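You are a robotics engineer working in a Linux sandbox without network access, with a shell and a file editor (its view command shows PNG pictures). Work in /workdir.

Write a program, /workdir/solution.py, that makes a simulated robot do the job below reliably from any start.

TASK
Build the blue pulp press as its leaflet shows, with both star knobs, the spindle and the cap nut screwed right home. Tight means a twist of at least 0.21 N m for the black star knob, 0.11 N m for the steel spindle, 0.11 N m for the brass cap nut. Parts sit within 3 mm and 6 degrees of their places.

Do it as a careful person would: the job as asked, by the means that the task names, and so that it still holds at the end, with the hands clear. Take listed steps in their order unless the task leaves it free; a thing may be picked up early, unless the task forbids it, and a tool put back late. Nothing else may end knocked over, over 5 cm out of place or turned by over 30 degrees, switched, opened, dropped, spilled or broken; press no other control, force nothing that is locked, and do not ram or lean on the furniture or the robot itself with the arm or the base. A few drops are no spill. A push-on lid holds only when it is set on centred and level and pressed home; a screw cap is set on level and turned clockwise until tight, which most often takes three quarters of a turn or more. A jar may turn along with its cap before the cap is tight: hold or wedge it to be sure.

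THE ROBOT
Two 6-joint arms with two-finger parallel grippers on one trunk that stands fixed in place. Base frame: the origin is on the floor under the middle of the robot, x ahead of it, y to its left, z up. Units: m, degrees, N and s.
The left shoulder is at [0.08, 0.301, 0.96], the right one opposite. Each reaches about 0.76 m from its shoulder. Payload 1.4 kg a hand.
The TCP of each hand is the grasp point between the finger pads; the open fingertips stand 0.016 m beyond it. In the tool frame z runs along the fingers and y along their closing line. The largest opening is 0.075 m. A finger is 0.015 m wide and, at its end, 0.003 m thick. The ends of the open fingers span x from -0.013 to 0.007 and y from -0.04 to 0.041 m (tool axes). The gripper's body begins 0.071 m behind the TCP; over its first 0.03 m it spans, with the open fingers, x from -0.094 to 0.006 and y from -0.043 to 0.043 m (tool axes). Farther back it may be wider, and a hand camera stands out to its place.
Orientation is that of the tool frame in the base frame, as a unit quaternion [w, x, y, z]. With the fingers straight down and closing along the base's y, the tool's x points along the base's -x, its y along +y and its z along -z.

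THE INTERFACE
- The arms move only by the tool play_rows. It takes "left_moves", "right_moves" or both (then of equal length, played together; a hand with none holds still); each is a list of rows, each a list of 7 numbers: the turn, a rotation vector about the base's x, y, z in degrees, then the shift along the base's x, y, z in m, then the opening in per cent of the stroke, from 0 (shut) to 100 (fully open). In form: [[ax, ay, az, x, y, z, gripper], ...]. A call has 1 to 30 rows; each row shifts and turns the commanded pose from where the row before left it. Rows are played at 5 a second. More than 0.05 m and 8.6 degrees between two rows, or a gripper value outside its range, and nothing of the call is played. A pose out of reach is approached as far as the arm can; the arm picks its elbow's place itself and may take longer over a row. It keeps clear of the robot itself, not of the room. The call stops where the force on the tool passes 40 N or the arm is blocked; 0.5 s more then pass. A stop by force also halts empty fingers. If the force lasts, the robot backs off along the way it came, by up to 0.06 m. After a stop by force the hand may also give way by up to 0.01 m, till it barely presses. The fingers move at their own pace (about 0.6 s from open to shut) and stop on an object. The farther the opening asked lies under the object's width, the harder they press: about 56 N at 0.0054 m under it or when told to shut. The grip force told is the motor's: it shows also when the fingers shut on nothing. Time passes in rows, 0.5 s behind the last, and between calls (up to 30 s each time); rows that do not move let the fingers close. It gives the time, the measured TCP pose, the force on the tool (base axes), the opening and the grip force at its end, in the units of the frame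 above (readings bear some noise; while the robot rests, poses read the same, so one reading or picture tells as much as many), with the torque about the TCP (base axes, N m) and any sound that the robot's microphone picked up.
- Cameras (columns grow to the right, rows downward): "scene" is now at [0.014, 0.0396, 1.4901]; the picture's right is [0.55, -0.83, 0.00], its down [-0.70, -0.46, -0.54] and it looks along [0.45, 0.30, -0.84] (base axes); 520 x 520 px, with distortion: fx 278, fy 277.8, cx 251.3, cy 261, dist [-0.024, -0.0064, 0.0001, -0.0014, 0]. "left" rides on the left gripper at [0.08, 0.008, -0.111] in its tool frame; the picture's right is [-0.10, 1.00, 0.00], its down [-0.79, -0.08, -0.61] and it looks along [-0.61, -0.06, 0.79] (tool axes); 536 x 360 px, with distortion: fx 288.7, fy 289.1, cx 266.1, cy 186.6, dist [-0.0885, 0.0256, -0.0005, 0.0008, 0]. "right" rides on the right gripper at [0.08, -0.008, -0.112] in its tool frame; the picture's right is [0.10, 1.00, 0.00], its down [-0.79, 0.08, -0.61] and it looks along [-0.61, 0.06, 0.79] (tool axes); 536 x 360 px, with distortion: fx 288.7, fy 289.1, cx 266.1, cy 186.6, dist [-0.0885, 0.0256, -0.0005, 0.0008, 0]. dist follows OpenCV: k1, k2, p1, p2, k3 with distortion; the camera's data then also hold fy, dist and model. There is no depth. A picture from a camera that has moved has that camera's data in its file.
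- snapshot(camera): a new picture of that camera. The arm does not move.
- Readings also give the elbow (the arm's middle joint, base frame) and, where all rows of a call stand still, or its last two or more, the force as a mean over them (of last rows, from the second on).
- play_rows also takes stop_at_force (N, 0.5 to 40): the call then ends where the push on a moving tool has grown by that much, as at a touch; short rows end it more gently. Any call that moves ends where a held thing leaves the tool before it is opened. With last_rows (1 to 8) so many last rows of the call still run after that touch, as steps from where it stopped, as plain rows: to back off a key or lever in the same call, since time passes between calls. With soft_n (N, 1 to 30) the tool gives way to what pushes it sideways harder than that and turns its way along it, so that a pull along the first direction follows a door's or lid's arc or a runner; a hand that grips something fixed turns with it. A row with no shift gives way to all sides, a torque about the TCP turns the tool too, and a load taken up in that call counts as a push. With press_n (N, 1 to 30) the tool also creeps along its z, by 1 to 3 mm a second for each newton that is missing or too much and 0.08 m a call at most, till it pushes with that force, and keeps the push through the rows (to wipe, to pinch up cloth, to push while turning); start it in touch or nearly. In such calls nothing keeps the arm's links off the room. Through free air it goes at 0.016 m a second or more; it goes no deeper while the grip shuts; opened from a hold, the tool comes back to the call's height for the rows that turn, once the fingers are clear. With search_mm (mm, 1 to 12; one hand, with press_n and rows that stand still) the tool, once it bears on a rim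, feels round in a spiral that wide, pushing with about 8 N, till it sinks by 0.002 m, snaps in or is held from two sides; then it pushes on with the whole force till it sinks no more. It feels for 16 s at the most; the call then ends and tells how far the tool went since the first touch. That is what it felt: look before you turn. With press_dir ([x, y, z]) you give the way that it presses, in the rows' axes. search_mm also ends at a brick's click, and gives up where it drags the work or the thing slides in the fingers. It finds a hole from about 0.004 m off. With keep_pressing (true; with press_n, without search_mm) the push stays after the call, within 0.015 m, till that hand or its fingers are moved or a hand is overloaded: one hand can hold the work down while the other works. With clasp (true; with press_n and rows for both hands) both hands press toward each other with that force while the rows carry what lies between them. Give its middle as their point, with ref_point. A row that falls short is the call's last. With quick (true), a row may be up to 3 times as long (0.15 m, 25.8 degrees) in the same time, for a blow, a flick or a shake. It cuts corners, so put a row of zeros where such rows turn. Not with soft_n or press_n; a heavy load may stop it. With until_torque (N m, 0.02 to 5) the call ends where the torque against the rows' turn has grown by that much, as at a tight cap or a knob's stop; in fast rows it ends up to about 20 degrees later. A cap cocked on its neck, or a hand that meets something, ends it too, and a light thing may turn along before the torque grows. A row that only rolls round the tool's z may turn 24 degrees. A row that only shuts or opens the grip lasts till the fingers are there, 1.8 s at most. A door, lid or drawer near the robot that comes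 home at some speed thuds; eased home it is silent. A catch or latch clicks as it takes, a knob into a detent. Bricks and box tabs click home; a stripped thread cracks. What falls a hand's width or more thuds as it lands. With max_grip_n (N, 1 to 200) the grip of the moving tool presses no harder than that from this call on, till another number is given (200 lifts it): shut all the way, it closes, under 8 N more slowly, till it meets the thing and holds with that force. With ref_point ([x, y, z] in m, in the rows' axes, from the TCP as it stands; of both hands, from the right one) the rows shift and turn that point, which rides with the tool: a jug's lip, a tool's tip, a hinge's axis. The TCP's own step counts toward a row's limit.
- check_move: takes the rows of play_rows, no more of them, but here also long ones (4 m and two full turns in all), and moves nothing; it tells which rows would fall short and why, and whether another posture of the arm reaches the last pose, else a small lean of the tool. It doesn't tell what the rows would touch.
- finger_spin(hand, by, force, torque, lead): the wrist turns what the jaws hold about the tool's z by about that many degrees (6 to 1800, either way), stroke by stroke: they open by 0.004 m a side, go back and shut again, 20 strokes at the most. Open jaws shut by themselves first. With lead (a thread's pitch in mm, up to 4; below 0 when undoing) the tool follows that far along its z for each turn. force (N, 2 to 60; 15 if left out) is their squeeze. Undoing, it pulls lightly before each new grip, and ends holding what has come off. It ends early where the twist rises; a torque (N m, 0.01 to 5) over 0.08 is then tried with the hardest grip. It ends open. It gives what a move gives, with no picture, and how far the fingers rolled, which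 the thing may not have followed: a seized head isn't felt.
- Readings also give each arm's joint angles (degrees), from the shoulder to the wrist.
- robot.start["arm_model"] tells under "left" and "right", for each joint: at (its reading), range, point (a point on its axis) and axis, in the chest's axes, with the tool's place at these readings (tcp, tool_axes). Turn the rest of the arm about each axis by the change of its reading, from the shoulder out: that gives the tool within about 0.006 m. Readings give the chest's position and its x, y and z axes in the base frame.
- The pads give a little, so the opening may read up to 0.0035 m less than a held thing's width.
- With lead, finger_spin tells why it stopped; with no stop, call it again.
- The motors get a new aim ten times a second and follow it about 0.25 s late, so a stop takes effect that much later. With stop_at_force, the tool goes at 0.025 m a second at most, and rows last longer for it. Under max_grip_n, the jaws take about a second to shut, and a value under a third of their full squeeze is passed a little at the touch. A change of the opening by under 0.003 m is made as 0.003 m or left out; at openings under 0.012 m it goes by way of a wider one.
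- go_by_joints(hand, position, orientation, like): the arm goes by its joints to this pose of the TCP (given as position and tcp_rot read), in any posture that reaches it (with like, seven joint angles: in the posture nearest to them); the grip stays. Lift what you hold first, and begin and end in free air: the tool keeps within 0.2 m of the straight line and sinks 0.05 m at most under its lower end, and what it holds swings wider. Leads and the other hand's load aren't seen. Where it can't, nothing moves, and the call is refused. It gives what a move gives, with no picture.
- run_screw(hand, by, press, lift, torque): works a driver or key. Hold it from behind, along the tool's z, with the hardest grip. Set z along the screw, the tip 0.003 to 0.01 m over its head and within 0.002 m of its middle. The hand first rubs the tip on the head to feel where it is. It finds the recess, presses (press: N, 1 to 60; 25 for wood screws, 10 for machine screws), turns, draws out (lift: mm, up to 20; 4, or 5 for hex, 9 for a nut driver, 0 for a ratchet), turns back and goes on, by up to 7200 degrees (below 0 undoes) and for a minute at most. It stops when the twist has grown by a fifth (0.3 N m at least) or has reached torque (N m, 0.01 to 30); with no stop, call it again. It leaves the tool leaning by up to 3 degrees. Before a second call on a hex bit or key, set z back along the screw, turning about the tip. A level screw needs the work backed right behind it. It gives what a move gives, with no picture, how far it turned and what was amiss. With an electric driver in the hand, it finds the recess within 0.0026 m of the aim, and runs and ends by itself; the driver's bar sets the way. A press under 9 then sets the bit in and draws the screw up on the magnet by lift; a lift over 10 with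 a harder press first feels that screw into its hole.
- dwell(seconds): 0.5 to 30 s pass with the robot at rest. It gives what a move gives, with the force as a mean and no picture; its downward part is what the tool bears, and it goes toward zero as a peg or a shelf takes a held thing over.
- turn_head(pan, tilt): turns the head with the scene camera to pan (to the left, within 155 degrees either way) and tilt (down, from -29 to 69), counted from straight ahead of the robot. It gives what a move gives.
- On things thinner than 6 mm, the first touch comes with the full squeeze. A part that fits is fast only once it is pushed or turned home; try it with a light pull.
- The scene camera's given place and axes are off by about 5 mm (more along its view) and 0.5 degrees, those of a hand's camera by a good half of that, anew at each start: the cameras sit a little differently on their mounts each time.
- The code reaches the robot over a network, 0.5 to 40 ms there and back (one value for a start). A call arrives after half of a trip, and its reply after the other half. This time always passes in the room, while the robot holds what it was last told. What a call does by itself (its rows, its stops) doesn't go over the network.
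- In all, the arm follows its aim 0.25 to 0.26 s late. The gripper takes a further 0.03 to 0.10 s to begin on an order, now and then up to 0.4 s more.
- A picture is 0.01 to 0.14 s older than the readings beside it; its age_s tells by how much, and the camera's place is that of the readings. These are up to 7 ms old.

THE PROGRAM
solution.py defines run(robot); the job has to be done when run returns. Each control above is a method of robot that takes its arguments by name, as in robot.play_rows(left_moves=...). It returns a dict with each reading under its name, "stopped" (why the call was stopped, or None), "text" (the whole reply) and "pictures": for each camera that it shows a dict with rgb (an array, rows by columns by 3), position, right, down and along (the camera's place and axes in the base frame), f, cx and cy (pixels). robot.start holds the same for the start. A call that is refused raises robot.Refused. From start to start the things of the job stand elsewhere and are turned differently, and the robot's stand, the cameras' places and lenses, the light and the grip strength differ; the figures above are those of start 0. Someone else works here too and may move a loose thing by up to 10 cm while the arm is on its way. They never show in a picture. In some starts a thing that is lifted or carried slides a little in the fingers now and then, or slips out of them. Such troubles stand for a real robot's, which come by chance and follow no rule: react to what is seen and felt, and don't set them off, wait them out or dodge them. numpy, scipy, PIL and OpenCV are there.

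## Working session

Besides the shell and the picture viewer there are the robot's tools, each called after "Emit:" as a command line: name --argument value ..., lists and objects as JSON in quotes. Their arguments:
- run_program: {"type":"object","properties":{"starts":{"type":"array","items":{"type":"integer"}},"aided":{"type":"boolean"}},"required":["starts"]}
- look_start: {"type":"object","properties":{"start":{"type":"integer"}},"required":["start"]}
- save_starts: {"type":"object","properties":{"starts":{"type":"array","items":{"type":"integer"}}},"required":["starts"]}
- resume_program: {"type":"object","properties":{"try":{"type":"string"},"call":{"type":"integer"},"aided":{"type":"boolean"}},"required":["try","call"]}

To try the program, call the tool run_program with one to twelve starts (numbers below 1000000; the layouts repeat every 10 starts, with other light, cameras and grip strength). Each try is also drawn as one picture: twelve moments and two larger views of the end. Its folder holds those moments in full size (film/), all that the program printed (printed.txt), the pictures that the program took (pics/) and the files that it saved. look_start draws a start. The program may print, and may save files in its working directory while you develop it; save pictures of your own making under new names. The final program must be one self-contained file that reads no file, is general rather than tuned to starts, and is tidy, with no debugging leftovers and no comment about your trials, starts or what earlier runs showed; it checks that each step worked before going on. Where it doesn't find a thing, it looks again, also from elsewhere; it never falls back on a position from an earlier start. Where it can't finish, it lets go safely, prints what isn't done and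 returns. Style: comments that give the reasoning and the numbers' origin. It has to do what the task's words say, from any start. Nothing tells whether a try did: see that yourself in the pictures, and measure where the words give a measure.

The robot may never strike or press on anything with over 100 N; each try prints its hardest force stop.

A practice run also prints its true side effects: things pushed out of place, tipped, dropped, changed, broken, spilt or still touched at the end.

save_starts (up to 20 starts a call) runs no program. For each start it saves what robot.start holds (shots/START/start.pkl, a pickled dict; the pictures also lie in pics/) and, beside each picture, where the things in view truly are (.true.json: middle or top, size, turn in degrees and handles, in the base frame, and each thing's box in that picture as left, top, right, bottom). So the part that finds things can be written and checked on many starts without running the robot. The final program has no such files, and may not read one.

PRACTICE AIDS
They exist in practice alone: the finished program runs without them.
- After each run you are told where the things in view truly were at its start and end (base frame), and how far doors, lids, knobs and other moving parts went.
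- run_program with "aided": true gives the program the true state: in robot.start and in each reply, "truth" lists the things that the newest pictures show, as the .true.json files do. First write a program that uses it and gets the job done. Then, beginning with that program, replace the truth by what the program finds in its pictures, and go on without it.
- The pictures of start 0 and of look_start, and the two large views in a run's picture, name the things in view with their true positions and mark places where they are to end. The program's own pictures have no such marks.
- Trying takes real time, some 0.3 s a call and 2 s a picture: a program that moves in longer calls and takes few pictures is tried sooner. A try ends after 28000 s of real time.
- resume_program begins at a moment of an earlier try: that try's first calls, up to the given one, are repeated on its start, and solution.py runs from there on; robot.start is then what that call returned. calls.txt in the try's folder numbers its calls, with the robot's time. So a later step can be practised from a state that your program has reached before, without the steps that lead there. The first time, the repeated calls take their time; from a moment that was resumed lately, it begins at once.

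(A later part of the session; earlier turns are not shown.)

```bash
cd /workdir; cat > util.py <<'E'
import numpy as np, cv2, json, pickle
from PIL import Image
def cam(p):
    K=np.array([[p['f'],0,p['cx']],[0,p['fy'],p['cy']],[0,0,1.]])
    R=np.array([p['right'],p['down'],p['along']]).T
    return K,np.array(p['dist']),R,np.array(p['position'])
def ray(p,uv):
    K,d,R,c=cam(p)
    n=cv2.undistortPoints(np.array(uv,float).reshape(-1,1,2),K,d).reshape(-1,2)
    return np.c_[n,np.ones(len(n))]@R.T
def onz(p,uv,z):
    r=ray(p,uv);c=np.array(p['position'])
    return c+r*((z-c[2])/r[:,2])[:,None]
def proj(p,X):
    K,d,R,c=cam(p)
    Y=(np.array(X,float).reshape(-1,3)-c)@R
    return cv2.projectPoints(Y,np.zeros(3),np.zeros(3),K,d)[0].reshape(-1,2)
def load(f):
    p=json.load(open(f+'.json'));p['rgb']=np.array(Image.open(f+'.png').convert('RGB'));return p
E
python3 -c "
from util import *
p=load('shots/4/pics/000_scene')
print(onz(p,[(177,181),(317,174),(251,228),(410,296),(385,122)],0.74))
r=ray(p,[(172,71),(324,66)]);c=p['position']
for x in [0.78,0.8,0.82,0.85]: print(c+r*((x-c[0])/r[:,0])[:,None])
Image.fromarray(p['rgb'][50:330,60:420]).resize((1440,1120),Image.BICUBIC).save('pics/a.png')
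"; cat shots/4/pics/000_scene.true.json | head -c 3000
```

```text
[[ 0.72337575  0.20275347  0.74      ]
 [ 0.7305139  -0.25907918  0.74      ]
 [ 0.52595912 -0.02896233  0.74      ]
 [ 0.28778829 -0.43999866  0.74      ]
 [ 0.98176503 -0.5588742   0.74      ]]
[[ 0.78        0.15033153  1.06041712]
 [ 0.78       -0.22349647  1.06225712]]
[[ 0.8         0.1543792   1.04926904]
 [ 0.8        -0.22928509  1.05115745]]
[[ 0.82        0.15842686  1.03812096]
 [ 0.82       -0.23507371  1.04005779]]
[[ 0.85        0.16449836  1.02139883]
 [ 0.85       -0.24375664  1.02340828]]
{"time_s": 0.0, "things": [{"name": "white drip cup", "centre": [0.674, 0.211, 0.756], "size": [0.046, 0.046, 0.032], "yaw": 176.0, "tilt": 0, "foot_top_z": [0.74, 0.772], "box": [164, 179, 181, 196]}, {"name": "steel juice dish", "centre": [0.354, 0.253, 0.751], "size": [0.092, 0.12, 0.022], "yaw": -7.0, "tilt": 0, "foot_top_z": [0.74, 0.762], "box": [124, 265, 172, 300]}, {"name": "white drain disc", "centre": [0.393, 0.135, 0.747], "size": [0.058, 0.058, 0.014], "yaw": -108.0, "tilt": 0, "foot_top_z": [0.74, 0.754], "box": [183, 257, 206, 279]}, {"name": "steel press basket", "centre": [0.499, 0.167, 0.77], "size": [0.068, 0.068, 0.06], "yaw": -115.0, "tilt": 0, "foot_top_z": [0.74, 0.8], "box": [168, 215, 197, 248]}, {"name": "wooden ram", "centre": [0.623, 0.124, 0.77], "size": [0.06, 0.06, 0.06], "yaw": -59.0, "tilt": 0, "foot_top_z": [0.74, 0.8], "box": [191, 187, 211, 210]}, {"name": "steel pillar", "centre": [0.375, -0.267, 0.78], "size": [0.02, 0.02, 0.08], "yaw": -172.0, "tilt": 0, "foot_top_z": [0.74, 0.82], "box": [337, 251, 353, 273]}, {"name": "steel pillar", "centre": [0.54, -0.283, 0.78], "size": [0.02, 0.02, 0.08], "yaw": 89.0, "tilt": 0, "foot_top_z": [0.74, 0.82]}, {"name": "blue yoke",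 "centre": [0.353, -0.122, 0.751], "size": [0.18, 0.036, 0.022], "yaw": -93.0, "tilt": 0, "foot_top_z": [0.74, 0.762], "box": [257, 269, 324, 284]}, {"name": "red hand wheel", "centre": [0.378, -0.354, 0.752], "size": [0.08, 0.08, 0.024], "yaw": 112.0, "tilt": 0, "foot_top_z": [0.74, 0.764], "box": [358, 252, 387, 280]}, {"name": "black star knob", "centre": [0.467, -0.241, 0.75], "size": [0.033, 0.033, 0.021], "yaw": -179.0, "tilt": 0, "foot_top_z": [0.74, 0.761], "box": [320, 232, 333, 244]}, {"name": "steel spindle", "centre": [0.628, -0.234, 0.755], "size": [0.029, 0.029, 0.086], "yaw": 86.0, "tilt": 90, "foot_top_z": [0.74, 0.769], "box": [302, 189, 330, 199]}, {"name": "brass cap nut", "centre": [0.634, -0.331, 0.75], "size": [0.025, 0.025, 0.02], "yaw": -14.0, "tilt": 0, "foot_top_z": [0.74, 0.759]}, {"name": "green bottle", "centre": [0.346, 0.424, 0.78], "size": [0.04, 0.04, 0.08], "yaw": -110.0, "tilt": 0, "foot_top_z": [0.74, 0.82], "box": [64, 272, 93, 297]}, {"name": "orange bottle", "centre": [0.382, 0.36, 0.78], "size": [0.04, 0.04, 0.08], "yaw": -103.0, "tilt": 0, "foot_top_z": [0.74, 0.82], "box": [92, 258, 119, 282]}, {"name": "purple bottle", "centre": [0.418, 0.424, 0.78], "size": [0.04, 0.04, 0.08], "yaw": -96.0, "tilt": 0, "foot_top_z": [0.74, 0.82], "box": [71, 247, 95, 272]}, {"name": "brown carton right bottom flap", "centre": [0.368, 0.55, 0.744], "handles": [[0.34, 0.572, 0.743]], "moves": "turns", "axis": [0.0, 1.0, -0.03], "pivot": [0.403, 0.55, 0.744], "now": -0.0, "shut_open": [90.0, 0.0]}]}
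```

View /workdir/pics/a.png

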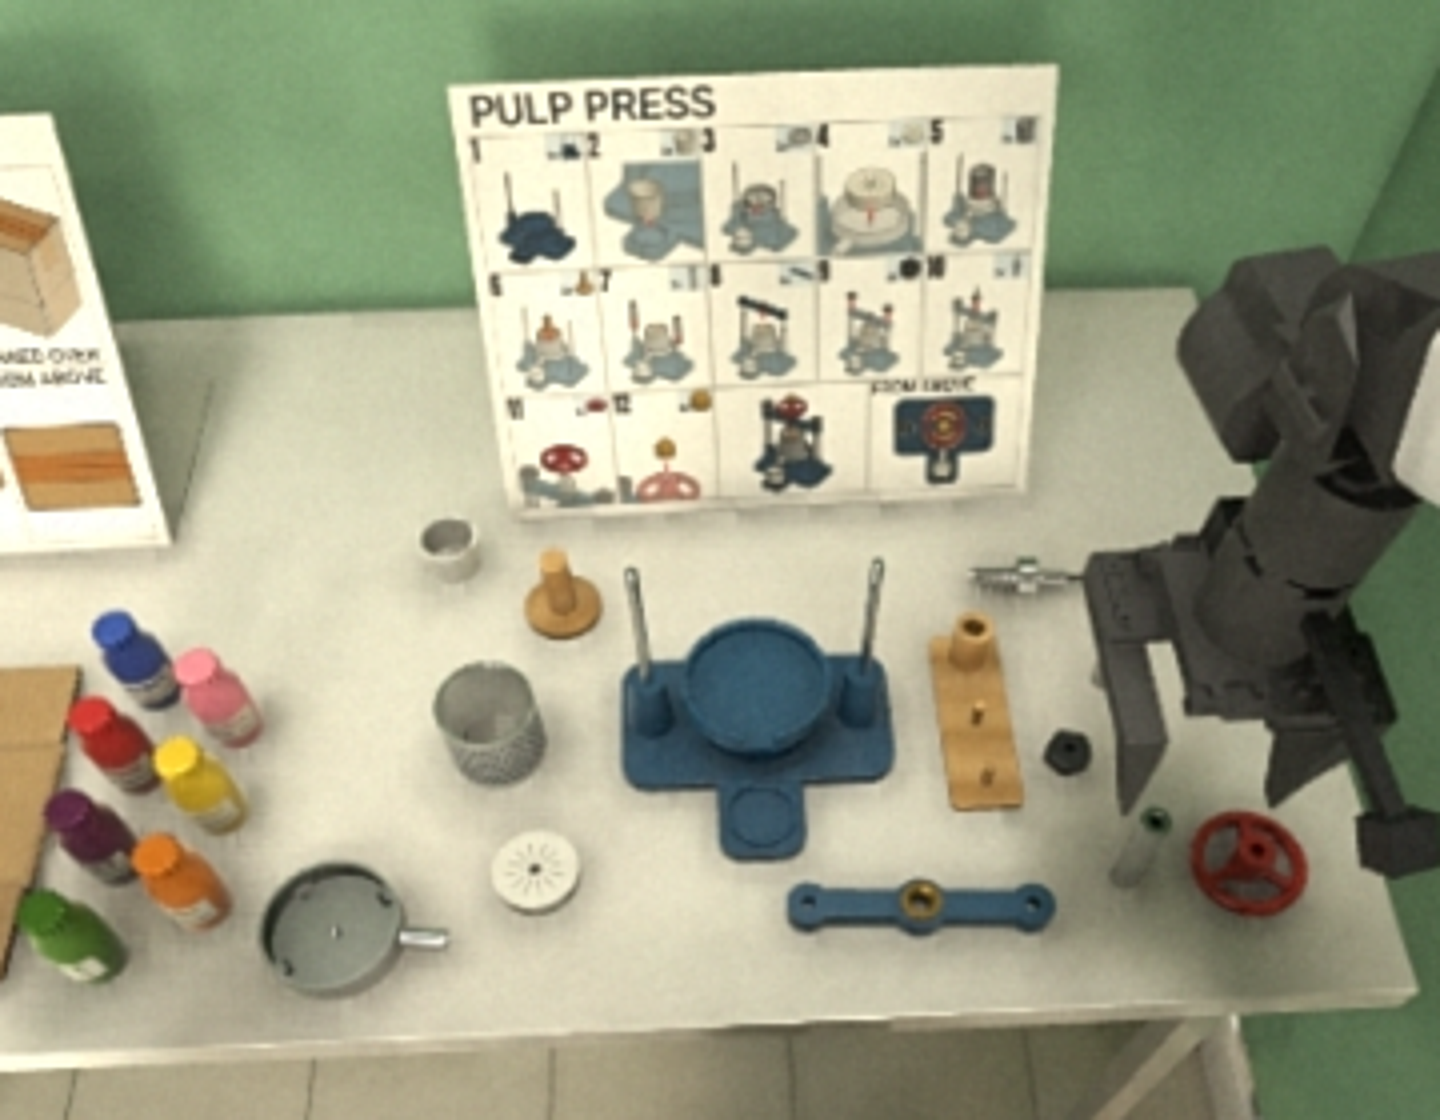

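```bash
cd /workdir; cat > solution.py <<'E'
import numpy as np, pickle
from scipy.spatial.transform import Rotation as Rot
def quat(q): return Rot.from_quat([q[1],q[2],q[3],q[0]])
DOWN=Rot.from_quat([0,1,0,0])
def run(robot):
    r=robot.start
    print([k for k in dir(robot) if not k.startswith('_')])
    st={'r':r}
    def go(h,p,R,g=100):
        r=st['r']
        p0=np.array(r[h+'_position']);R0=quat(r[h+'_tcp_rot'])
        d=np.array(p)-p0;w=np.degrees((R*R0.inv()).as_rotvec())
        n=int(max(np.linalg.norm(d)/0.03,np.linalg.norm(w)/7))+1
        rows=[[*(w/n),*(d/n),g]]*n
        r=robot.play_rows(**{h+'_moves':rows});st['r']=r
        print('go',np.round(p,4),r[h+'_position'],np.round(np.degrees((quat(r[h+'_tcp_rot'])*R.inv()).as_rotvec()),2),r['stopped'],r[h+'_ft_force'],list(r.get('pictures',{})))
        return r
    r=go('right',[0.3,-0.42,1.05],DOWN)
    print(r['text'])
    R=Rot.from_euler('y',-45,degrees=True)*DOWN
    go('left',[0.4,0.2,1.1],R)
    for z,x in [(1.12,0.68),(1.04,0.665),(0.97,0.66)]:
        for y in [0.1,-0.03,-0.15]:
            go('left',[x,y,z],R)
            s=robot.snapshot(camera='left')
        go('left',[x-0.1,-0.03,z+0.03],R)
    print(s['text'])
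E

```

```text
(no output)
```

Emit:
run_program --starts '[4]' --aided true

```text
start 4: the program ran to its end; ended at 15 s after 23 calls; force stops 0; side effects: none; picture: runs/003_start4/film.png
truly, at the start (base frame, m): white drip cup middle [0.674, 0.211, 0.756], turned 176.0 degrees; steel juice dish middle [0.354, 0.253, 0.751], turned -7.0 degrees; white drain disc middle [0.393, 0.135, 0.747], turned -108.0 degrees; steel press basket middle [0.499, 0.167, 0.77], turned -115.0 degrees; wooden ram middle [0.623, 0.124, 0.77], turned -59.0 degrees; steel pillar middle [0.375, -0.267, 0.78], turned -172.0 degrees; steel pillar middle [0.54, -0.283, 0.78], turned 89.0 degrees; blue yoke middle [0.353, -0.122, 0.751], turned -93.0 degrees; red hand wheel middle [0.378, -0.354, 0.752], turned 112.0 degrees; black star knob middle [0.467, -0.241, 0.75], turned -179.0 degrees; steel spindle middle [0.628, -0.234, 0.755], turned 86.0 degrees; brass cap nut middle [0.634, -0.331, 0.75], turned -14.0 degrees; green bottle middle [0.346, 0.424, 0.78], turned -110.0 degrees; orange bottle middle [0.382, 0.36, 0.78], turned -103.0 degrees; purple bottle middle [0.418, 0.424, 0.78], turned -96.0 degrees; brown carton right bottom flap middle [0.368, 0.55, 0.744], turned to -0.0 degrees (shut 90.0, open 0.0)
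truly, at the end (base frame, m): white drip cup middle [0.674, 0.211, 0.756], turned 176.0 degrees; steel juice dish middle [0.354, 0.253, 0.751], turned -7.0 degrees; white drain disc middle [0.393, 0.135, 0.747], turned -108.0 degrees; steel press basket middle [0.499, 0.167, 0.77], turned -115.0 degrees; wooden ram middle [0.623, 0.124, 0.77], turned -59.0 degrees; steel pillar middle [0.375, -0.267, 0.78], turned -172.0 degrees; steel pillar middle [0.54, -0.283, 0.78], turned 89.0 degrees; blue yoke middle [0.353, -0.122, 0.751], turned -93.0 degrees; red hand wheel middle [0.378, -0.354, 0.752], turned 112.0 degrees; black star knob middle [0.467, -0.241, 0.75], turned -179.0 degrees; black star knob middle [0.573, -0.385, 0.75], turned -144.0 degrees; steel spindle middle [0.628, -0.234, 0.755], turned 86.0 degrees; brass cap nut middle [0.634, -0.331, 0.75], turned -14.0 degrees; blue press base middle [0.481, -0.02, 0.828], turned -90.0 degrees; leaflet middle [0.815, -0.039, 0.873], turned -89.0 degrees; wooden parts holder middle [0.505, -0.18, 0.763], turned -90.0 degrees
truly, parts that move: brown carton right bottom flap turns from 90 (shut) to 0 (open) degrees: -0 at the start, -0 to -0 on the way, -0 at the end
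['Refused', 'start']
go [ 0.3  -0.42  1.05] [0.3022, -0.3844, 1.0319] [-0.57 -0.8  -1.37] None [-2.5, 1.0, -2.6] []
t: 1.8
left_position: [0.2838, 0.4308, 0.9656]
left_tcp_rot: [-0.006, -0.007, 1.0, 0.004]
left_ft_force: [-0.6, 0.5, -0.2]
left_moment: [-0.03, -0.03, -0.02]
left_grip_width: 0.075
left_gripper_force: 0.0
left_joint angles: [-25.8, 6.3, 0.0, 101.4, 72.8, 90.7, -24.9]
left_elbow: [0.1041, 0.3209, 1.222]
right_position: [0.3022, -0.3844, 1.0319]
right_tcp_rot: [0.007, 0.012, 1.0, -0.005]
right_ft_force: [-2.5, 1.0, -2.6]
right_moment: [-0.04, -0.02, -0.06]
right_grip_width: 0.075
right_gripper_force: 0.1
right_joint angles: [-16.4, 6.0, 0.0, 86.3, 86.8, 90.4, -15.0]
right_elbow: [0.1062, -0.3131, 1.223]
right hand out of reach, approached as far as the arm can: row 6 (row 6: joint 4 at its end (1 is at the shoulder); short by 0.01 m and 0.0 degrees)
right joints allow a turn about the tool's z of: [140.0, -100.0]
chest position: [-0.0001, 0.0, 0.96]
chest axes: [[1.0, 0.0, 0.0], [0.0, 1.0, 0.0], [0.0, 0.0, 1.0]]
head pan, tilt: [-3.0, 62.0]
go [0.4 0.2 1.1] [0.392, 0.2008, 1.09] [ 0.37  2.55 -2.08] None [-1.8, 1.4, -1.8] []
go [0.68 0.1  1.12] [0.5695, 0.138, 1.118] [-0.57 -2.28 -0.11] None [-0.4, 0.9, -1.0] []
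go [ 0.68 -0.03  1.12] [0.5684, 0.1375, 1.119] [-0.57 -2.28 -0.11] None [1.1, -0.4, 0.1] []
go [ 0.68 -0.15  1.12] [0.568, 0.137, 1.1205] [-0.55 -2.65  0.14] None [-1.7, 0.2, -1.1] []
go [ 0.58 -0.03  1.15] [0.5679, 0.1372, 1.1205] [-0.64 -2.65  0.35] None [-1.4, 1.3, -0.7] []
go [0.665 0.1   1.04 ] [0.568, 0.137, 1.1201] [-0.64 -2.54  0.35] None [-0.4, 0.4, 1.3] []
go [ 0.665 -0.03   1.04 ] [0.5683, 0.1342, 1.1126] [-0.24 -1.67  0.27] None [0.2, 0.1, 1.4] []
go [ 0.665 -0.15   1.04 ] [0.5692, 0.1296, 1.1091] [-0.24 -1.52  0.27] None [0.3, 0.8, 0.8] []
go [ 0.565 -0.03   1.07 ] [0.5678, 0.1205, 1.1041] [-0.15 -1.31  0.06] None [1.4, -0.1, 1.8] []
go [0.66 0.1  0.97] [0.6231, 0.1036, 1.0234] [-0.05 -0.9   0.72] None [-3.4, 1.3, -1.1] []
go [ 0.66 -0.03  0.97] [0.6264, 0.1021, 1.0281] [-0.56 -2.13  0.76] None [-3.0, 1.7, 0.0] []
go [ 0.66 -0.15  0.97] [0.6261, 0.1, 1.0261] [-0.41 -2.03  0.7 ] None [-2.3, 0.0, 0.0] []
go [ 0.56 -0.03  1.  ] [0.5885, 0.0246, 0.9927] [ 0.06  1.46 -1.34] None [-0.7, 0.2, -0.3] []
taken
```

```bash
cd /workdir; ls runs/003_start4 runs/003_start4/*/; cat runs/003_start4/calls.txt | cut -c1-300; python3 -c "
import pickle,numpy as np
np.set_printoptions(suppress=True,precision=4)
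for s in [4,1,5]:
  st=pickle.load(open(f'shots/{s}/start.pkl','rb'))
  for h in ['left','right']:
    m=st['arm_model'][h]
    from scipy.spatial.transform import Rotation as Rot
    P=np.array(m['point']);A=np.array(m['axis']);q=np.radians(m['at'])
    # back to zero
    tcp=np.array(m['tcp']);T=np.array(m['tool_axes']).T
    for i in range(7):
        if i==2: continue
        R=Rot.from_rotvec(-A[i]/np.linalg.norm(A[i])*q[i]).as_matrix()
        for j in range(i+1,7):
            P[j]=P[i]+R@(P[j]-P[i]);A[j]=R@A[j]
        tcp=P[i]+R@(tcp-P[i]);T=R@T
    print(s,h);print(np.c_[P,A][[0,1,3,4,5,6]]);print(tcp,T.T.ravel())
"
```

```text
runs/003_start4:
calls.txt
film
film.png
pics
printed.txt
solution.py

runs/003_start4/film/:
00_0s.png
01_0s.png
02_6s.png
03_6s.png
04_6s.png
05_6s.png
06_11s.png
07_11s.png
08_11s.png
09_11s.png
10_15s.png
11_15s.png

runs/003_start4/pics/:
000_left.json
000_left.png
000_right.json
000_right.png
000_scene.json
000_scene.png
005_left.json
005_left.png
007_left.json
007_left.png
009_left.json
009_left.png
012_left.json
012_left.png
014_left.json
014_left.png
016_left.json
016_left.png
020_left.json
020_left.png
022_left.json
022_left.png
024_left.json
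024_left.png
1 1.8 s play_rows
2 4.3 s play_rows
3 6.2 s play_rows
4 6.2 s snapshot
5 6.9 s play_rows
6 6.9 s snapshot
7 7.7 s play_rows
8 7.7 s snapshot
9 8.4 s play_rows
10 9.1 s play_rows
11 9.1 s snapshot
12 9.8 s play_rows
13 9.9 s snapshot
14 10.6 s play_rows
15 10.6 s snapshot
16 11.3 s play_rows
17 12.6 s play_rows
18 12.6 s snapshot
19 13.3 s play_rows
20 13.4 s snapshot
21 14.1 s play_rows
22 14.1 s snapshot
23 15.2 s play_rows
4 left
[[ 0.06    0.3    -0.0409  0.      0.     -1.    ]
 [ 0.08    0.3     0.     -0.0001  1.      0.    ]
 [ 0.08    0.3     0.264  -0.0001  1.      0.    ]
 [ 0.02    0.3     0.509  -0.0001  1.      0.    ]
 [-0.0195  0.3     0.583  -1.0001 -0.0001 -0.    ]
 [ 0.0201  0.2647  0.583  -0.0001  1.     -0.0001]]
[0.064  0.1337 0.583 ] [ 1.      0.0001  0.0001 -0.0001  0.      1.      0.0001 -1.      0.0001]
4 right
[[ 0.06   -0.3    -0.0409  0.      0.      1.    ]
 [ 0.08   -0.3     0.     -0.      1.      0.    ]
 [ 0.08   -0.3     0.264  -0.      1.     -0.    ]
 [ 0.02   -0.2999  0.509  -0.      1.      0.    ]
 [-0.0195 -0.3     0.583   1.      0.      0.    ]
 [ 0.02   -0.2647  0.583  -0.      1.      0.0001]]
[ 0.0641 -0.1337  0.583 ] [ 1.      0.     -0.     -0.      0.0001 -1.     -0.      1.      0.0001]
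1 left
[[ 0.06    0.3    -0.0409  0.      0.     -1.    ]
 [ 0.08    0.2999  0.      0.      0.9999  0.    ]
 [ 0.08    0.3     0.264   0.      0.9999  0.    ]
 [ 0.02    0.3     0.509   0.      0.9999 -0.    ]
 [-0.0195  0.3     0.583  -1.      0.     -0.0002]
 [ 0.0199  0.2647  0.5831  0.0001  1.      0.    ]]
[0.064  0.1337 0.583 ] [ 1.     -0.0001  0.0001 -0.0002 -0.0001  1.     -0.0001 -1.     -0.    ]
1 right
[[ 0.06   -0.3    -0.0409  0.      0.      1.    ]
 [ 0.08   -0.2999 -0.     -0.      1.      0.    ]
 [ 0.08   -0.3     0.264  -0.      1.     -0.    ]
 [ 0.02   -0.3     0.5089 -0.      1.      0.    ]
 [-0.0195 -0.3     0.583   1.      0.     -0.    ]
 [ 0.02   -0.2647  0.583  -0.      1.      0.0001]]
[ 0.0639 -0.1336  0.583 ] [ 1.      0.     -0.0001 -0.      0.     -1.     -0.      1.      0.0001]
5 left
[[ 0.06    0.3    -0.0409  0.      0.     -1.    ]
 [ 0.08    0.3     0.     -0.0001  1.      0.    ]
 [ 0.08    0.2999  0.264  -0.0001  1.     -0.    ]
 [ 0.02    0.3     0.509  -0.0001  1.     -0.    ]
 [-0.0196  0.3     0.583  -1.     -0.0001 -0.0001]
 [ 0.0199  0.2647  0.583  -0.0002  1.     -0.0001]]
[0.0639 0.1338 0.5831] [ 1.      0.0001  0.0002 -0.0002  0.      1.      0.0002 -1.      0.0001]
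5 right
[[ 0.06   -0.3    -0.0409  0.      0.      1.    ]
 [ 0.08   -0.3    -0.      0.      1.      0.    ]
 [ 0.08   -0.2999  0.264   0.      1.      0.    ]
 [ 0.0201 -0.3     0.509   0.      1.      0.    ]
 [-0.0195 -0.3     0.5829  1.     -0.     -0.    ]
 [ 0.02   -0.2646  0.583   0.      1.      0.    ]]
[ 0.0641 -0.1337  0.583 ] [ 1.     -0.0001 -0.0001 -0.      0.0001 -1.      0.      1.      0.    ]
```

View /workdir/runs/003_start4/film.png

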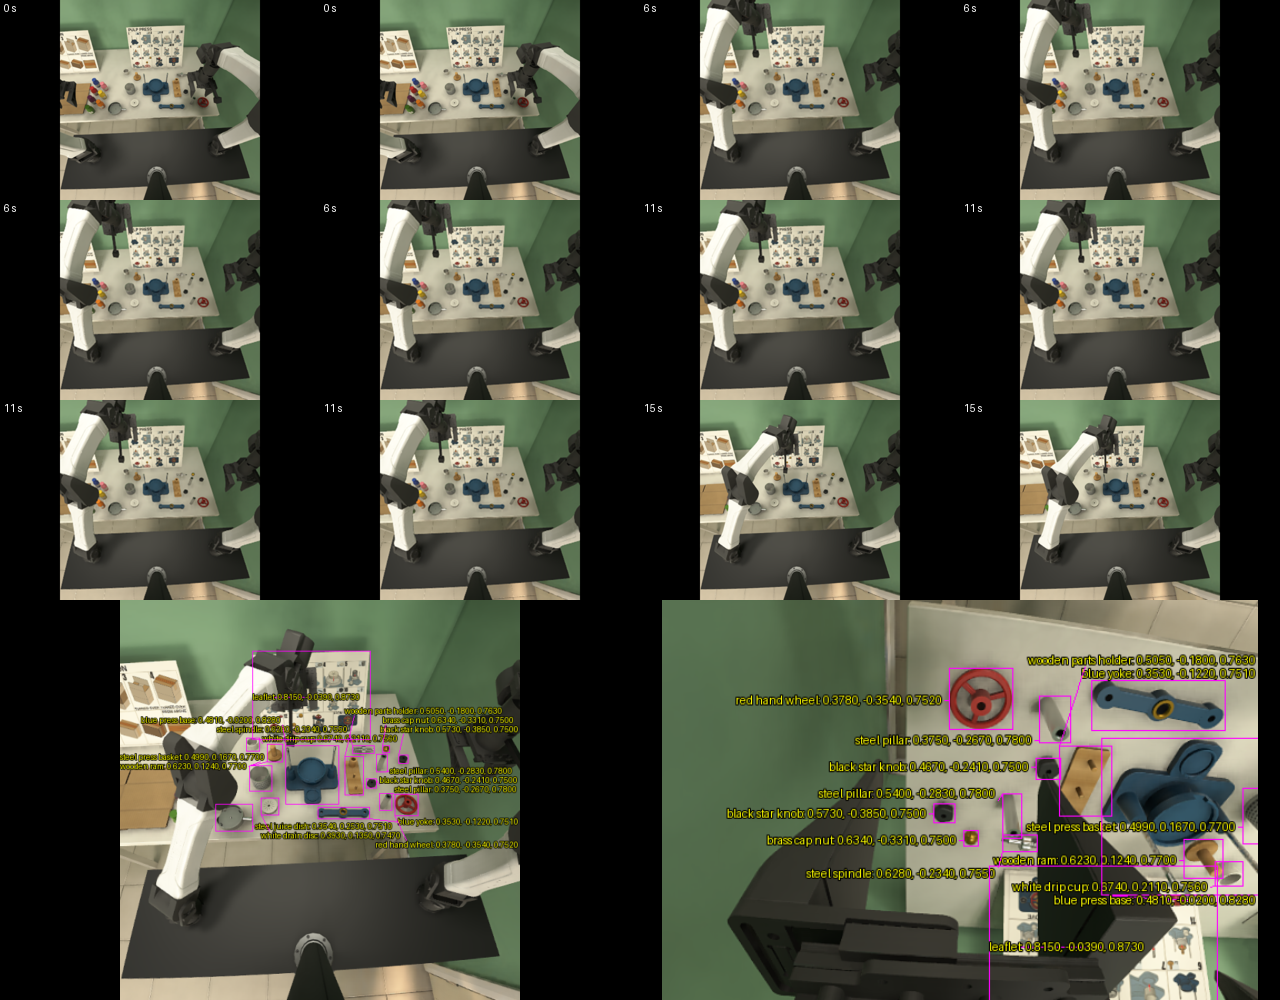

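```bash
cd /workdir; cat > kin.py <<'E'
import numpy as np,pickle
from scipy.spatial.transform import Rotation as Rot
from scipy.optimize import least_squares
np.set_printoptions(suppress=True,precision=4,linewidth=160)
IDX=[0,1,3,4,5,6]
class Kin:
    def __init__(s,st,h):
        m=st['arm_model'][h]
        s.P=np.array(m['point'])[IDX]+[0,0,0.96];s.A=np.array(m['axis'])[IDX];s.A/=np.linalg.norm(s.A,axis=1)[:,None]
        s.at=np.array(m['at'])[IDX];s.rng=np.array(m['range'])[IDX]
        s.tcp=np.array(m['tcp'])+[0,0,0.96];s.T=Rot.from_matrix(np.array(m['tool_axes']).T).as_matrix()
    def fk(s,q,full=False):
        R=np.eye(3);t=np.zeros(3);ps=[];ax=[]
        Rs=Rot.from_rotvec(s.A*np.radians(q-s.at)[:,None]).as_matrix()
        for i in range(6):
            ps.append(R@s.P[i]+t);ax.append(R@s.A[i])
            t=t+R@(s.P[i]-Rs[i]@s.P[i]);R=R@Rs[i]
        if full: return R@s.tcp+t,R@s.T,np.array(ps),np.array(ax)
        return R@s.tcp+t,R@s.T
    def ik(s,p,R,q0=None,it=40):
        q=np.array(s.at if q0 is None else q0,float)
        for k in range(it):
            a,B,ps,ax=s.fk(q,True)
            e=np.r_[p-a,0.2*Rot.from_matrix(R@B.T).as_rotvec()]
            if np.linalg.norm(e)<1e-5:break
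            J=np.r_[np.cross(ax,a-ps).T,0.2*ax.T]
            d=np.degrees(J.T@np.linalg.solve(J@J.T+1e-4*np.eye(6),e))
            d*=min(1,25/np.abs(d).max())
            q=np.clip(q+d,s.rng[:,0],s.rng[:,1])
        return q,np.linalg.norm(e)
def down(yaw=0): return (Rot.from_euler('z',yaw,degrees=True)*Rot.from_quat([0,1,0,0])).as_matrix()
E
python3 -c "
from kin import *
st=pickle.load(open('shots/4/start.pkl','rb'))
k=Kin(st,'right')
for z in [0.745,0.78,0.85,0.9,0.93,0.96,1.0,1.03,1.06]:
    ok=[]
    for r in np.arange(0.05,0.8,0.01):
        q,e=k.ik(np.array([0.06+r,-0.3,z]),down(0),[0,30,70,60,90,0])
        if e<1e-3: ok.append(r)
    print(z,(min(ok),max(ok)) if ok else None)
for tilt in [15,30,45]:
  for z in [0.75,0.85,0.95]:
    R=Rot.from_euler('y',-tilt,degrees=True).as_matrix()@down(0)
    ok=[r for r in np.arange(0.05,0.9,0.01) if k.ik(np.array([0.06+r,-0.3,z]),R,[0,30,70,60,90,0])[1]<1e-3]
    print(tilt,z,min(ok),max(ok))
"
python3 -c "
from PIL import Image
W=Image.new('RGB',(536*2,360*2))
for i,n in enumerate(['005','016','020','024']):
    W.paste(Image.open(f'runs/003_start4/pics/{n}_left.png').rotate(180),(536*(i%2),360*(i//2)))
W.resize((1608,1080),Image.BICUBIC).save('pics/a.png')"
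```

```text
0.745 (np.float64(0.060000000000000005), np.float64(0.49000000000000005))
0.78 (np.float64(0.05), np.float64(0.49000000000000005))
0.85 (np.float64(0.05), np.float64(0.4700000000000001))
0.9 (np.float64(0.05), np.float64(0.45000000000000007))
0.93 (np.float64(0.05), np.float64(0.43000000000000005))
0.96 (np.float64(0.05), np.float64(0.4000000000000001))
1.0 (np.float64(0.09000000000000001), np.float64(0.35000000000000003))
1.03 (np.float64(0.17000000000000004), np.float64(0.27))
1.06 None
15 0.75 0.12000000000000001 0.5500000000000002
15 0.85 0.05 0.5300000000000001
15 0.95 0.05 0.5000000000000001
30 0.75 0.19 0.6100000000000001
30 0.85 0.07 0.6000000000000002
30 0.95 0.05 0.5700000000000002
45 0.75 0.25000000000000006 0.6700000000000002
45 0.85 0.14 0.6600000000000001
45 0.95 0.07 0.6400000000000001
```

View /workdir/pics/a.png

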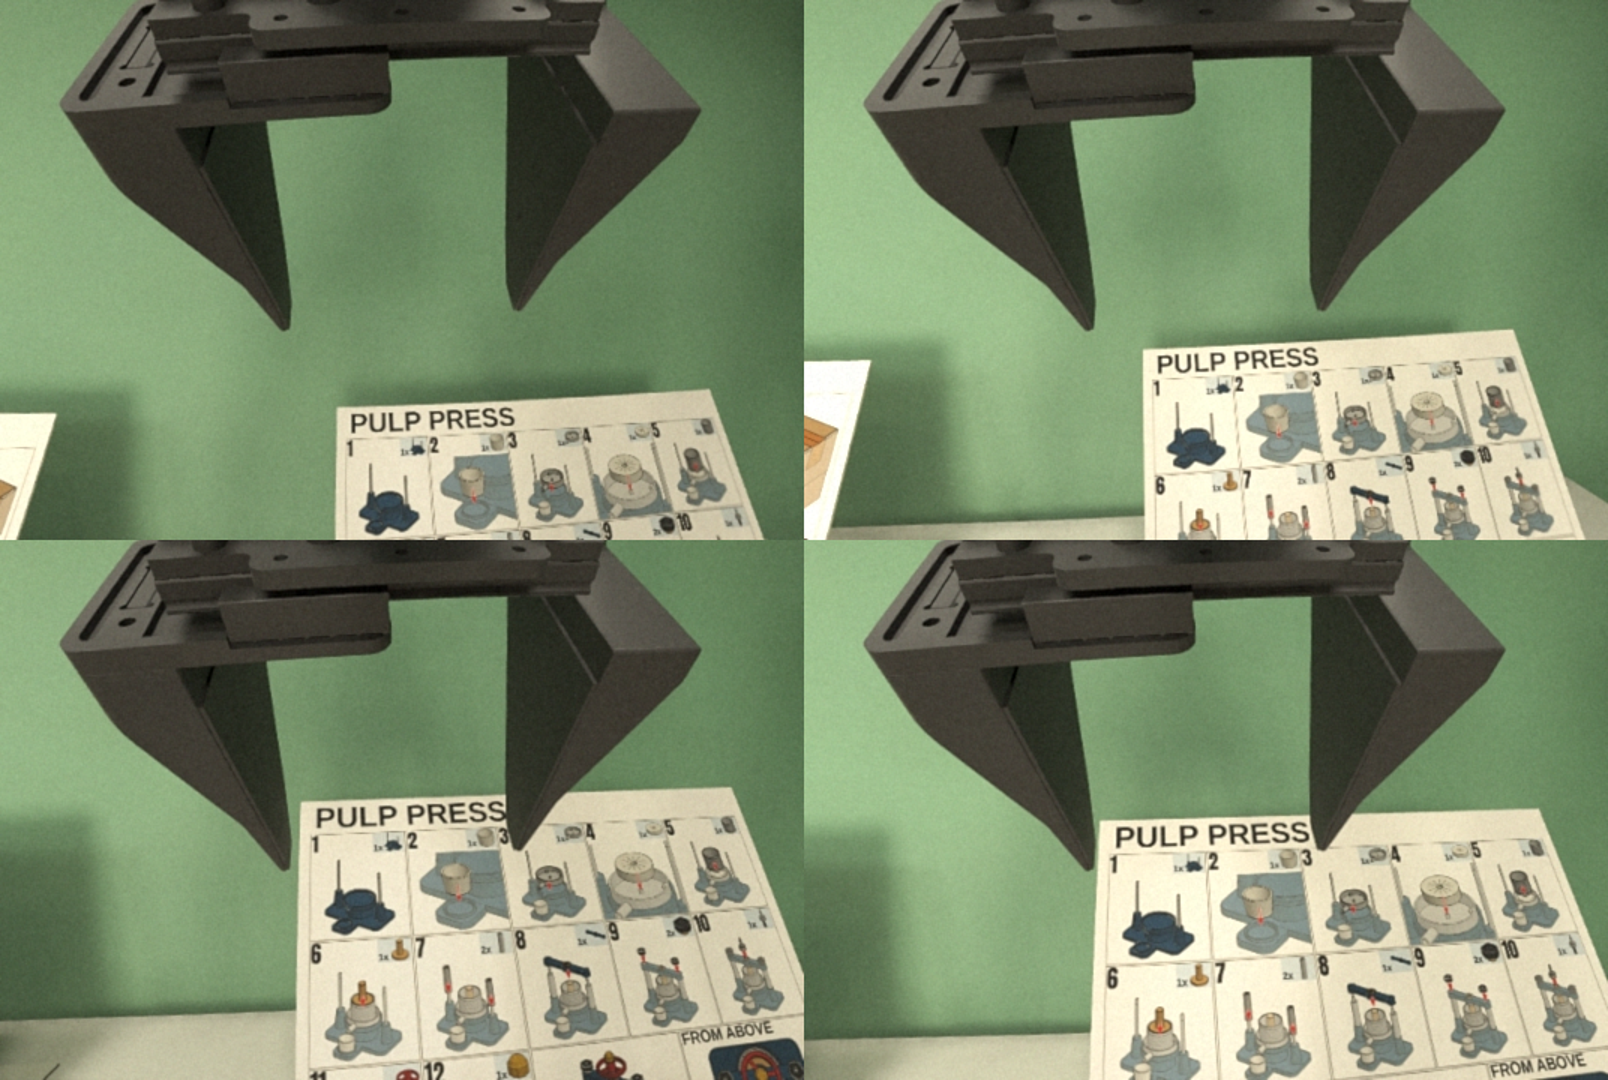

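```bash
cd /workdir; mkdir -p exp; cat > exp/lib0.py <<'E'
import numpy as np, pickle
from scipy.spatial.transform import Rotation as Rot
np.set_printoptions(suppress=True,precision=4,linewidth=160)
def quat(q): return Rot.from_quat([q[1],q[2],q[3],q[0]]).as_matrix()
def rv(R): return np.degrees(Rot.from_matrix(R).as_rotvec())
def rot(v): return Rot.from_rotvec(np.radians(v)).as_matrix()
def Rz(a): return rot([0,0,a])
def Ry(a): return rot([0,a,0])
def Rx(a): return rot([a,0,0])
DOWN=np.diag([-1.,1,-1])
SG={'left':1,'right':-1}
LO=np.array([-148,-88,2,-88,2,-118.]);HI=np.array([173,118,175,88,178,118.])
L1=0.264;L2=np.hypot(.06,.245);A2=np.degrees(np.arctan2(.06,.245))
def ik(h,p,R):
    s=SG[h]
    W=np.array(p)-0.044*R[:,0]-0.1663*R[:,2]-[0.06,0.3*s,0.96]
    az=np.arctan2(W[1],W[0]);e=np.array([np.cos(az),np.sin(az),0]);n=np.array([-e[1],e[0],0])
    z=R[:,2];pit=np.arctan2(z@e,z[2])%(2*np.pi)
    q5=np.degrees(np.arccos(-s*(z@n)))
    a=np.hypot(W[0],W[1])-0.02-0.074*np.sin(pit);b=W[2]-0.074*np.cos(pit)
    D=np.hypot(a,b)
    c=(D*D-L1*L1-L2*L2)/(2*L1*L2)
    el=np.arccos(np.clip(c,-1,1))
    q2=np.degrees(np.arctan2(a,b)-np.arctan2(L2*np.sin(el),L1+L2*np.cos(el)))
    q3=np.degrees(el)+A2
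    q4=np.degrees(pit)-q2-q3
    x0=e*np.cos(pit)-np.array([0,0,1])*np.sin(pit)
    q6=-s*np.degrees(np.arctan2(np.cross(x0,R[:,0])@z,x0@R[:,0]))
    q=np.array([-s*np.degrees(az),q2,q3,q4,q5,q6])
    return q,min((L1+L2-D)*1000,np.min(q-LO),np.min(HI-q))
def cam_tool(st,h):
    pic=st['pictures'][h];R=quat(st[h+'_tcp_rot'])
    return R.T@(pic['position']-np.array(st[h+'_position'])),R.T@np.array([pic['right'],pic['down'],pic['along']]).T
class Bot:
    def __init__(s,robot):
        s.robot=robot;s.r=robot.start
        s.cmd={h:(np.array(s.r[h+'_position']),quat(s.r[h+'_tcp_rot'])) for h in SG}
        s.g={h:100 for h in SG};s.log=[]
    def pose(s,h): return np.array(s.r[h+'_position']),quat(s.r[h+'_tcp_rot'])
    def q(s,h): return np.array(s.r[h+'_joint angles'])[[0,1,3,4,5,6]]
    def go(s,h,p,R=None,g=None,step=0.03,ang=7,wait=0,quiet=False,**kw):
        p0,R0=s.cmd[h]
        if R is None:R=R0
        if g is not None:s.g[h]=g
        d=np.array(p)-p0;w=rv(R@R0.T)
        n=int(max(np.linalg.norm(d)/step,np.linalg.norm(w)/ang))+1
        rows=[[*(w/n),*(d/n),s.g[h]]]*n+[[0]*6+[s.g[h]]]*wait
        for i in range(0,len(rows),30):
            s.r=r=s.robot.play_rows(**{h+'_moves':rows[i:i+30]},**kw)
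            if r['stopped']:break
        s.cmd[h]=(np.array(p),R)
        a,B=s.pose(h)
        if not quiet: print('go',h[0],np.array(p),'err',np.round((a-p)*1000,1),np.round(rv(B@R.T),1),r['stopped'],r[h+'_ft_force'],r[h+'_grip_width'],[l for l in r['text'].split('\n') if 'reach' in l or 'sound' in l or 'heard' in l] or '')
        return r
    def snap(s,c,tag=''):
        r=s.robot.snapshot(camera=c)
        s.log.append(dict(cam=c,tag=tag,pic=r['pictures'][c],truth=r.get('truth'),r={k:v for k,v in s.r.items() if k not in('pictures','truth')},cmd=dict(s.cmd)))
        return r
    def save(s): pickle.dump(s.log,open('log.pkl','wb'))
E
python3 -c "
exec(open('exp/lib0.py').read())
for s in [0,1,4]:
  st=pickle.load(open(f'shots/{s}/start.pkl','rb'))
  for h in SG:
    print(ik(h,st[h+'_position'],quat(st[h+'_tcp_rot'])),st[h+'_joint angles'])
    print(cam_tool(st,h)[0])
print(ik('left',[0.5695, 0.138, 1.118],Ry(-47)@DOWN))
from kin import Kin
k=Kin(st,'right');q=np.array([20,30,70,50,60,40.]);print(ik('right',*k.fk(q)))
k=Kin(st,'left');q=np.array([20,30,70,50,60,40.]);print(ik('left',*k.fk(q)))
"
cat exp/lib0.py > solution.py; cat >> solution.py <<'E'
def run(robot):
    b=Bot(robot);h='left'
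    c,C=cam_tool(robot.start,h)
    print(robot.snapshot(camera='scene').keys())
    # leaflet frame at start 0
    B=np.array([0.389,0.361,0]);Y=Rz(45)
    def W(x,y,z): return B+Y@[x,y,0]+[0,0,z]
    b.go(h,[0.3,0.33,0.99],DOWN)
    R=Y@Ry(-42)@DOWN
    b.go(h,W(0.1,0,1.05),R)
    for z,x in [(1.075,0.265),(1.0,0.27),(0.915,0.25)]:
        for y in [0.11,0.02,-0.06,-0.14] if z!=1.0 else [-0.14,-0.06,0.02,0.11]:
            p=W(x,y,z)
            while ik(h,p,R)[1]<4: p=p-Y[:,0]*0.005
            b.go(h,p,R);b.snap(h)
    b.go(h,W(0.2,0.1,1.05),R)
    b.go(h,[0.3,0.33,0.97],DOWN)
    for i in range(3): b.go(h,b.cmd[h][0])
    for ax in range(3):
      for d in [1,1,1,1,1,1,-1,-1,-1,-1,-1,-1]:
        b.go(h,b.cmd[h][0]+np.eye(3)[ax]*0.002*d)
    b.save()
E
```

```text
(array([ -3.0641,  -9.8397, 103.6996,  86.0483,  89.6495,  -4.4389]), np.float64(1.9517360143191382)) [-3.0, -9.8, 0.0, 103.7, 86.1, 89.7, -4.4]
[ 0.08    0.0074 -0.1115]
(array([53.9641, 36.3206, 58.8827, 84.8862, 89.4954, 52.8178]), np.float64(3.1138409494426327)) [54.0, 36.3, 0.0, 59.0, 84.8, 89.4, 52.8]
[ 0.0796 -0.0079 -0.1107]
(array([45.791 , 19.7717, 83.2489, 76.3336, 90.4892, 44.7569]), np.float64(11.666425607802651)) [45.8, 19.8, 0.0, 83.2, 76.3, 90.5, 44.8]
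[ 0.0803  0.0075 -0.1113]
(array([ 10.7686,   6.128 , 100.6161,  72.9048,  89.366 ,  10.3122]), np.float64(15.095230330057959)) [10.8, 6.1, 0.0, 100.6, 73.0, 89.4, 10.3]
[ 0.0796 -0.0085 -0.1108]
(array([-25.7443,   6.1796, 101.4709,  72.7747,  90.7085, -24.9396]), np.float64(15.225276048751823)) [-25.8, 6.3, 0.0, 101.4, 72.8, 90.7, -24.9]
[ 0.0798  0.0078 -0.1115]
(array([11.4183,  7.0976, 99.7233, 73.2915, 89.9778, 10.9599]), np.float64(14.708481469302043)) [11.4, 7.1, 0.0, 99.7, 73.3, 89.9, 11.0]
[ 0.0799 -0.0083 -0.111 ]
(array([ 21.1897,  46.5607,  13.7608,  74.6824, 105.3285,  14.8095]), np.float64(-1.4051609186447322))
(array([20.0049, 29.9896, 70.0154, 49.9913, 60.0055, 40.0062]), np.float64(38.008658216924246))
(array([19.9928, 30.0044, 70.0071, 49.9875, 60.003 , 39.9925]), np.float64(38.012476307755946))
```

Emit:
run_program --starts '[0]' --aided true

```text
start 0: the program ran to its end; ended at 54 s after 68 calls; force stops 0; side effects: none; picture: runs/004_start0/film.png
truly, at the start (base frame, m): white drip cup middle [0.15, 0.497, 0.756], turned 153.0 degrees; steel juice dish middle [0.208, 0.415, 0.751], turned -49.0 degrees; white drain disc middle [0.268, 0.284, 0.747], turned -45.0 degrees; steel press basket middle [0.422, 0.522, 0.77], turned -129.0 degrees; wooden ram middle [0.294, 0.58, 0.77], turned 126.0 degrees; steel pillar middle [0.435, 0.216, 0.78], turned 61.0 degrees; steel pillar middle [0.475, 0.473, 0.78], turned -34.0 degrees; blue yoke middle [0.39, 0.174, 0.751], turned 125.0 degrees; red hand wheel middle [0.521, 0.064, 0.752], turned -29.0 degrees; black star knob middle [0.639, 0.194, 0.75], turned 64.0 degrees; black star knob middle [0.547, 0.185, 0.75], turned -79.0 degrees; steel spindle middle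 [0.571, 0.36, 0.755], turned 88.0 degrees; brass cap nut middle [0.647, 0.305, 0.75], turned 17.0 degrees; blue press base middle [0.389, 0.361, 0.828], turned -45.0 degrees; wooden parts holder middle [0.52, 0.265, 0.763], turned -45.0 degrees; pink bottle middle [0.153, 0.662, 0.78], turned -30.0 degrees
truly, at the end (base frame, m): steel juice dish middle [0.208, 0.415, 0.751], turned -49.0 degrees; white drain disc middle [0.268, 0.284, 0.747], turned -45.0 degrees; steel press basket middle [0.422, 0.522, 0.77], turned -129.0 degrees; wooden ram middle [0.294, 0.58, 0.77], turned 126.0 degrees; steel pillar middle [0.435, 0.216, 0.78], turned 61.0 degrees; steel pillar middle [0.475, 0.473, 0.78], turned -34.0 degrees; blue yoke middle [0.39, 0.174, 0.751], turned 125.0 degrees; red hand wheel middle [0.521, 0.064, 0.752], turned -29.0 degrees; black star knob middle [0.639, 0.194, 0.75], turned 64.0 degrees; black star knob middle [0.547, 0.185, 0.75], turned -79.0 degrees; steel spindle middle [0.571, 0.36, 0.755], turned 88.0 degrees; brass cap nut middle [0.647, 0.305, 0.75], turned 17.0 degrees; blue press base middle [0.389, 0.361, 0.828], turned -45.0 degrees; wooden parts holder middle [0.52, 0.265, 0.763], turned -45.0 degrees; orange bottle middle [0.051, 0.56, 0.78], turned -58.0 degrees; yellow bottle middle [0.102, 0.611, 0.78], turned -44.0 degrees
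0.306 0.33  0.97 ] err [ 3.   4.  -0.3] [ 0.9 -0.2  1. ] None [0.3, 0.7, 0.3] 0.075 
go l [0.304 0.33  0.97 ] err [ 4.9  4.  -0.3] [ 0.9 -0.2  1. ] None [2.5, 0.2, 1.7] 0.075 
go l [0.302 0.33  0.97 ] err [ 5.8  3.9 -1. ] [0.9 0.  1. ] None [3.4, 1.9, 1.3] 0.075 
go l [0.3  0.33 0.97] err [ 6.   3.7 -1.9] [0.9 0.2 1. ] None [5.4, 1.5, 1.8] 0.075 
go l [0.3   0.332 0.97 ] err [ 5.9  2.2 -1.6] [0.9 0.2 0.9] None [3.8, 0.7, 0.7] 0.075 
go l [0.3   0.334 0.97 ] err [ 5.5  1.3 -1.6] [0.9 0.2 0.7] None [3.4, 0.0, 0.7] 0.075 
go l [0.3   0.336 0.97 ] err [ 5.4 -0.2 -1.6] [0.9 0.2 0.5] None [4.5, -1.0, 0.8] 0.075 
go l [0.3   0.338 0.97 ] err [ 5.2 -0.4 -1.4] [0.9 0.2 0.5] None [2.8, -0.4, 1.0] 0.075 
go l [0.3  0.34 0.97] err [ 4.8 -0.2 -1.8] [0.9 0.2 0.3] None [2.7, -1.0, 0.5] 0.075 
go l [0.3   0.342 0.97 ] err [ 4.5  0.2 -1.5] [0.9 0.2 0.5] None [1.6, -1.3, 0.2] 0.075 
go l [0.3  0.34 0.97] err [ 4.4  2.  -1.5] [0.9 0.2 0.3] None [0.5, -0.3, -0.2] 0.075 
go l [0.3   0.338 0.97 ] err [ 4.4  2.7 -1.4] [0.9 0.2 0.1] None [2.5, 0.3, 0.1] 0.075 
go l [0.3   0.336 0.97 ] err [ 4.4  4.4 -1.4] [0.9 0.2 0. ] None [3.1, 0.4, 0.9] 0.075 
go l [0.3   0.334 0.97 ] err [ 4.7  5.  -1.6] [ 0.8  0.2 -0.3] None [3.4, 1.1, 1.4] 0.075 
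go l [0.3   0.332 0.97 ] err [ 4.9  5.4 -1.7] [ 0.8  0.2 -0.5] None [3.8, 1.9, 0.4] 0.075 
go l [0.3  0.33 0.97] err [ 5.1  5.3 -1.7] [ 0.8  0.2 -0.5] None [3.3, 0.5, 0.7] 0.075 
go l [0.3   0.33  0.972] err [ 4.6  5.2 -3.5] [ 0.8  0.3 -0.5] None [2.8, 1.3, 0.2] 0.075 
go l [0.3   0.33  0.974] err [ 3.   4.9 -5.1] [ 0.8  0.7 -0.3] None [1.8, 0.7, -1.2] 0.075 
go l [0.3   0.33  0.976] err [ 1.5  4.6 -6.2] [ 0.7  0.9 -0.3] None [1.4, 0.9, -0.1] 0.075 
go l [0.3   0.33  0.978] err [-0.2  4.4 -7.8] [ 0.7  1.3 -0.5] None [0.3, 0.8, -2.1] 0.075 
go l [0.3  0.33 0.98] err [-2.3  4.1 -9.1] [ 0.6  1.8 -0.5] None [0.2, 0.4, -2.9] 0.075 
go l [0.3   0.33  0.982] err [-2.4  4.2 -9.5] [ 0.6  1.9 -0.5] None [-0.4, 1.1, -2.4] 0.075 
go l [0.3  0.33 0.98] err [-2.3  4.1 -7.2] [ 0.6  1.8 -0.5] None [-1.0, 1.2, -2.2] 0.075 
go l [0.3   0.33  0.978] err [-1.9  4.2 -5.2] [ 0.6  1.7 -0.5] None [0.5, 0.4, -0.1] 0.075 
go l [0.3   0.33  0.976] err [-1.7  4.2 -3.6] [ 0.6  1.7 -0.5] None [2.7, 1.0, 0.4] 0.075 
go l [0.3   0.33  0.974] err [-1.3  4.2 -1.7] [ 0.7  1.6 -0.5] None [2.3, 1.1, 1.0] 0.075 
go l [0.3   0.33  0.972] err [ 0.8  4.1 -0.1] [ 0.7  1.1 -0.5] None [2.4, 2.4, 0.9] 0.075 
go l [0.3  0.33 0.97] err [1.8 4.5 1.3] [ 0.7  0.8 -0.5] None [3.3, 1.5, 2.4] 0.075
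```

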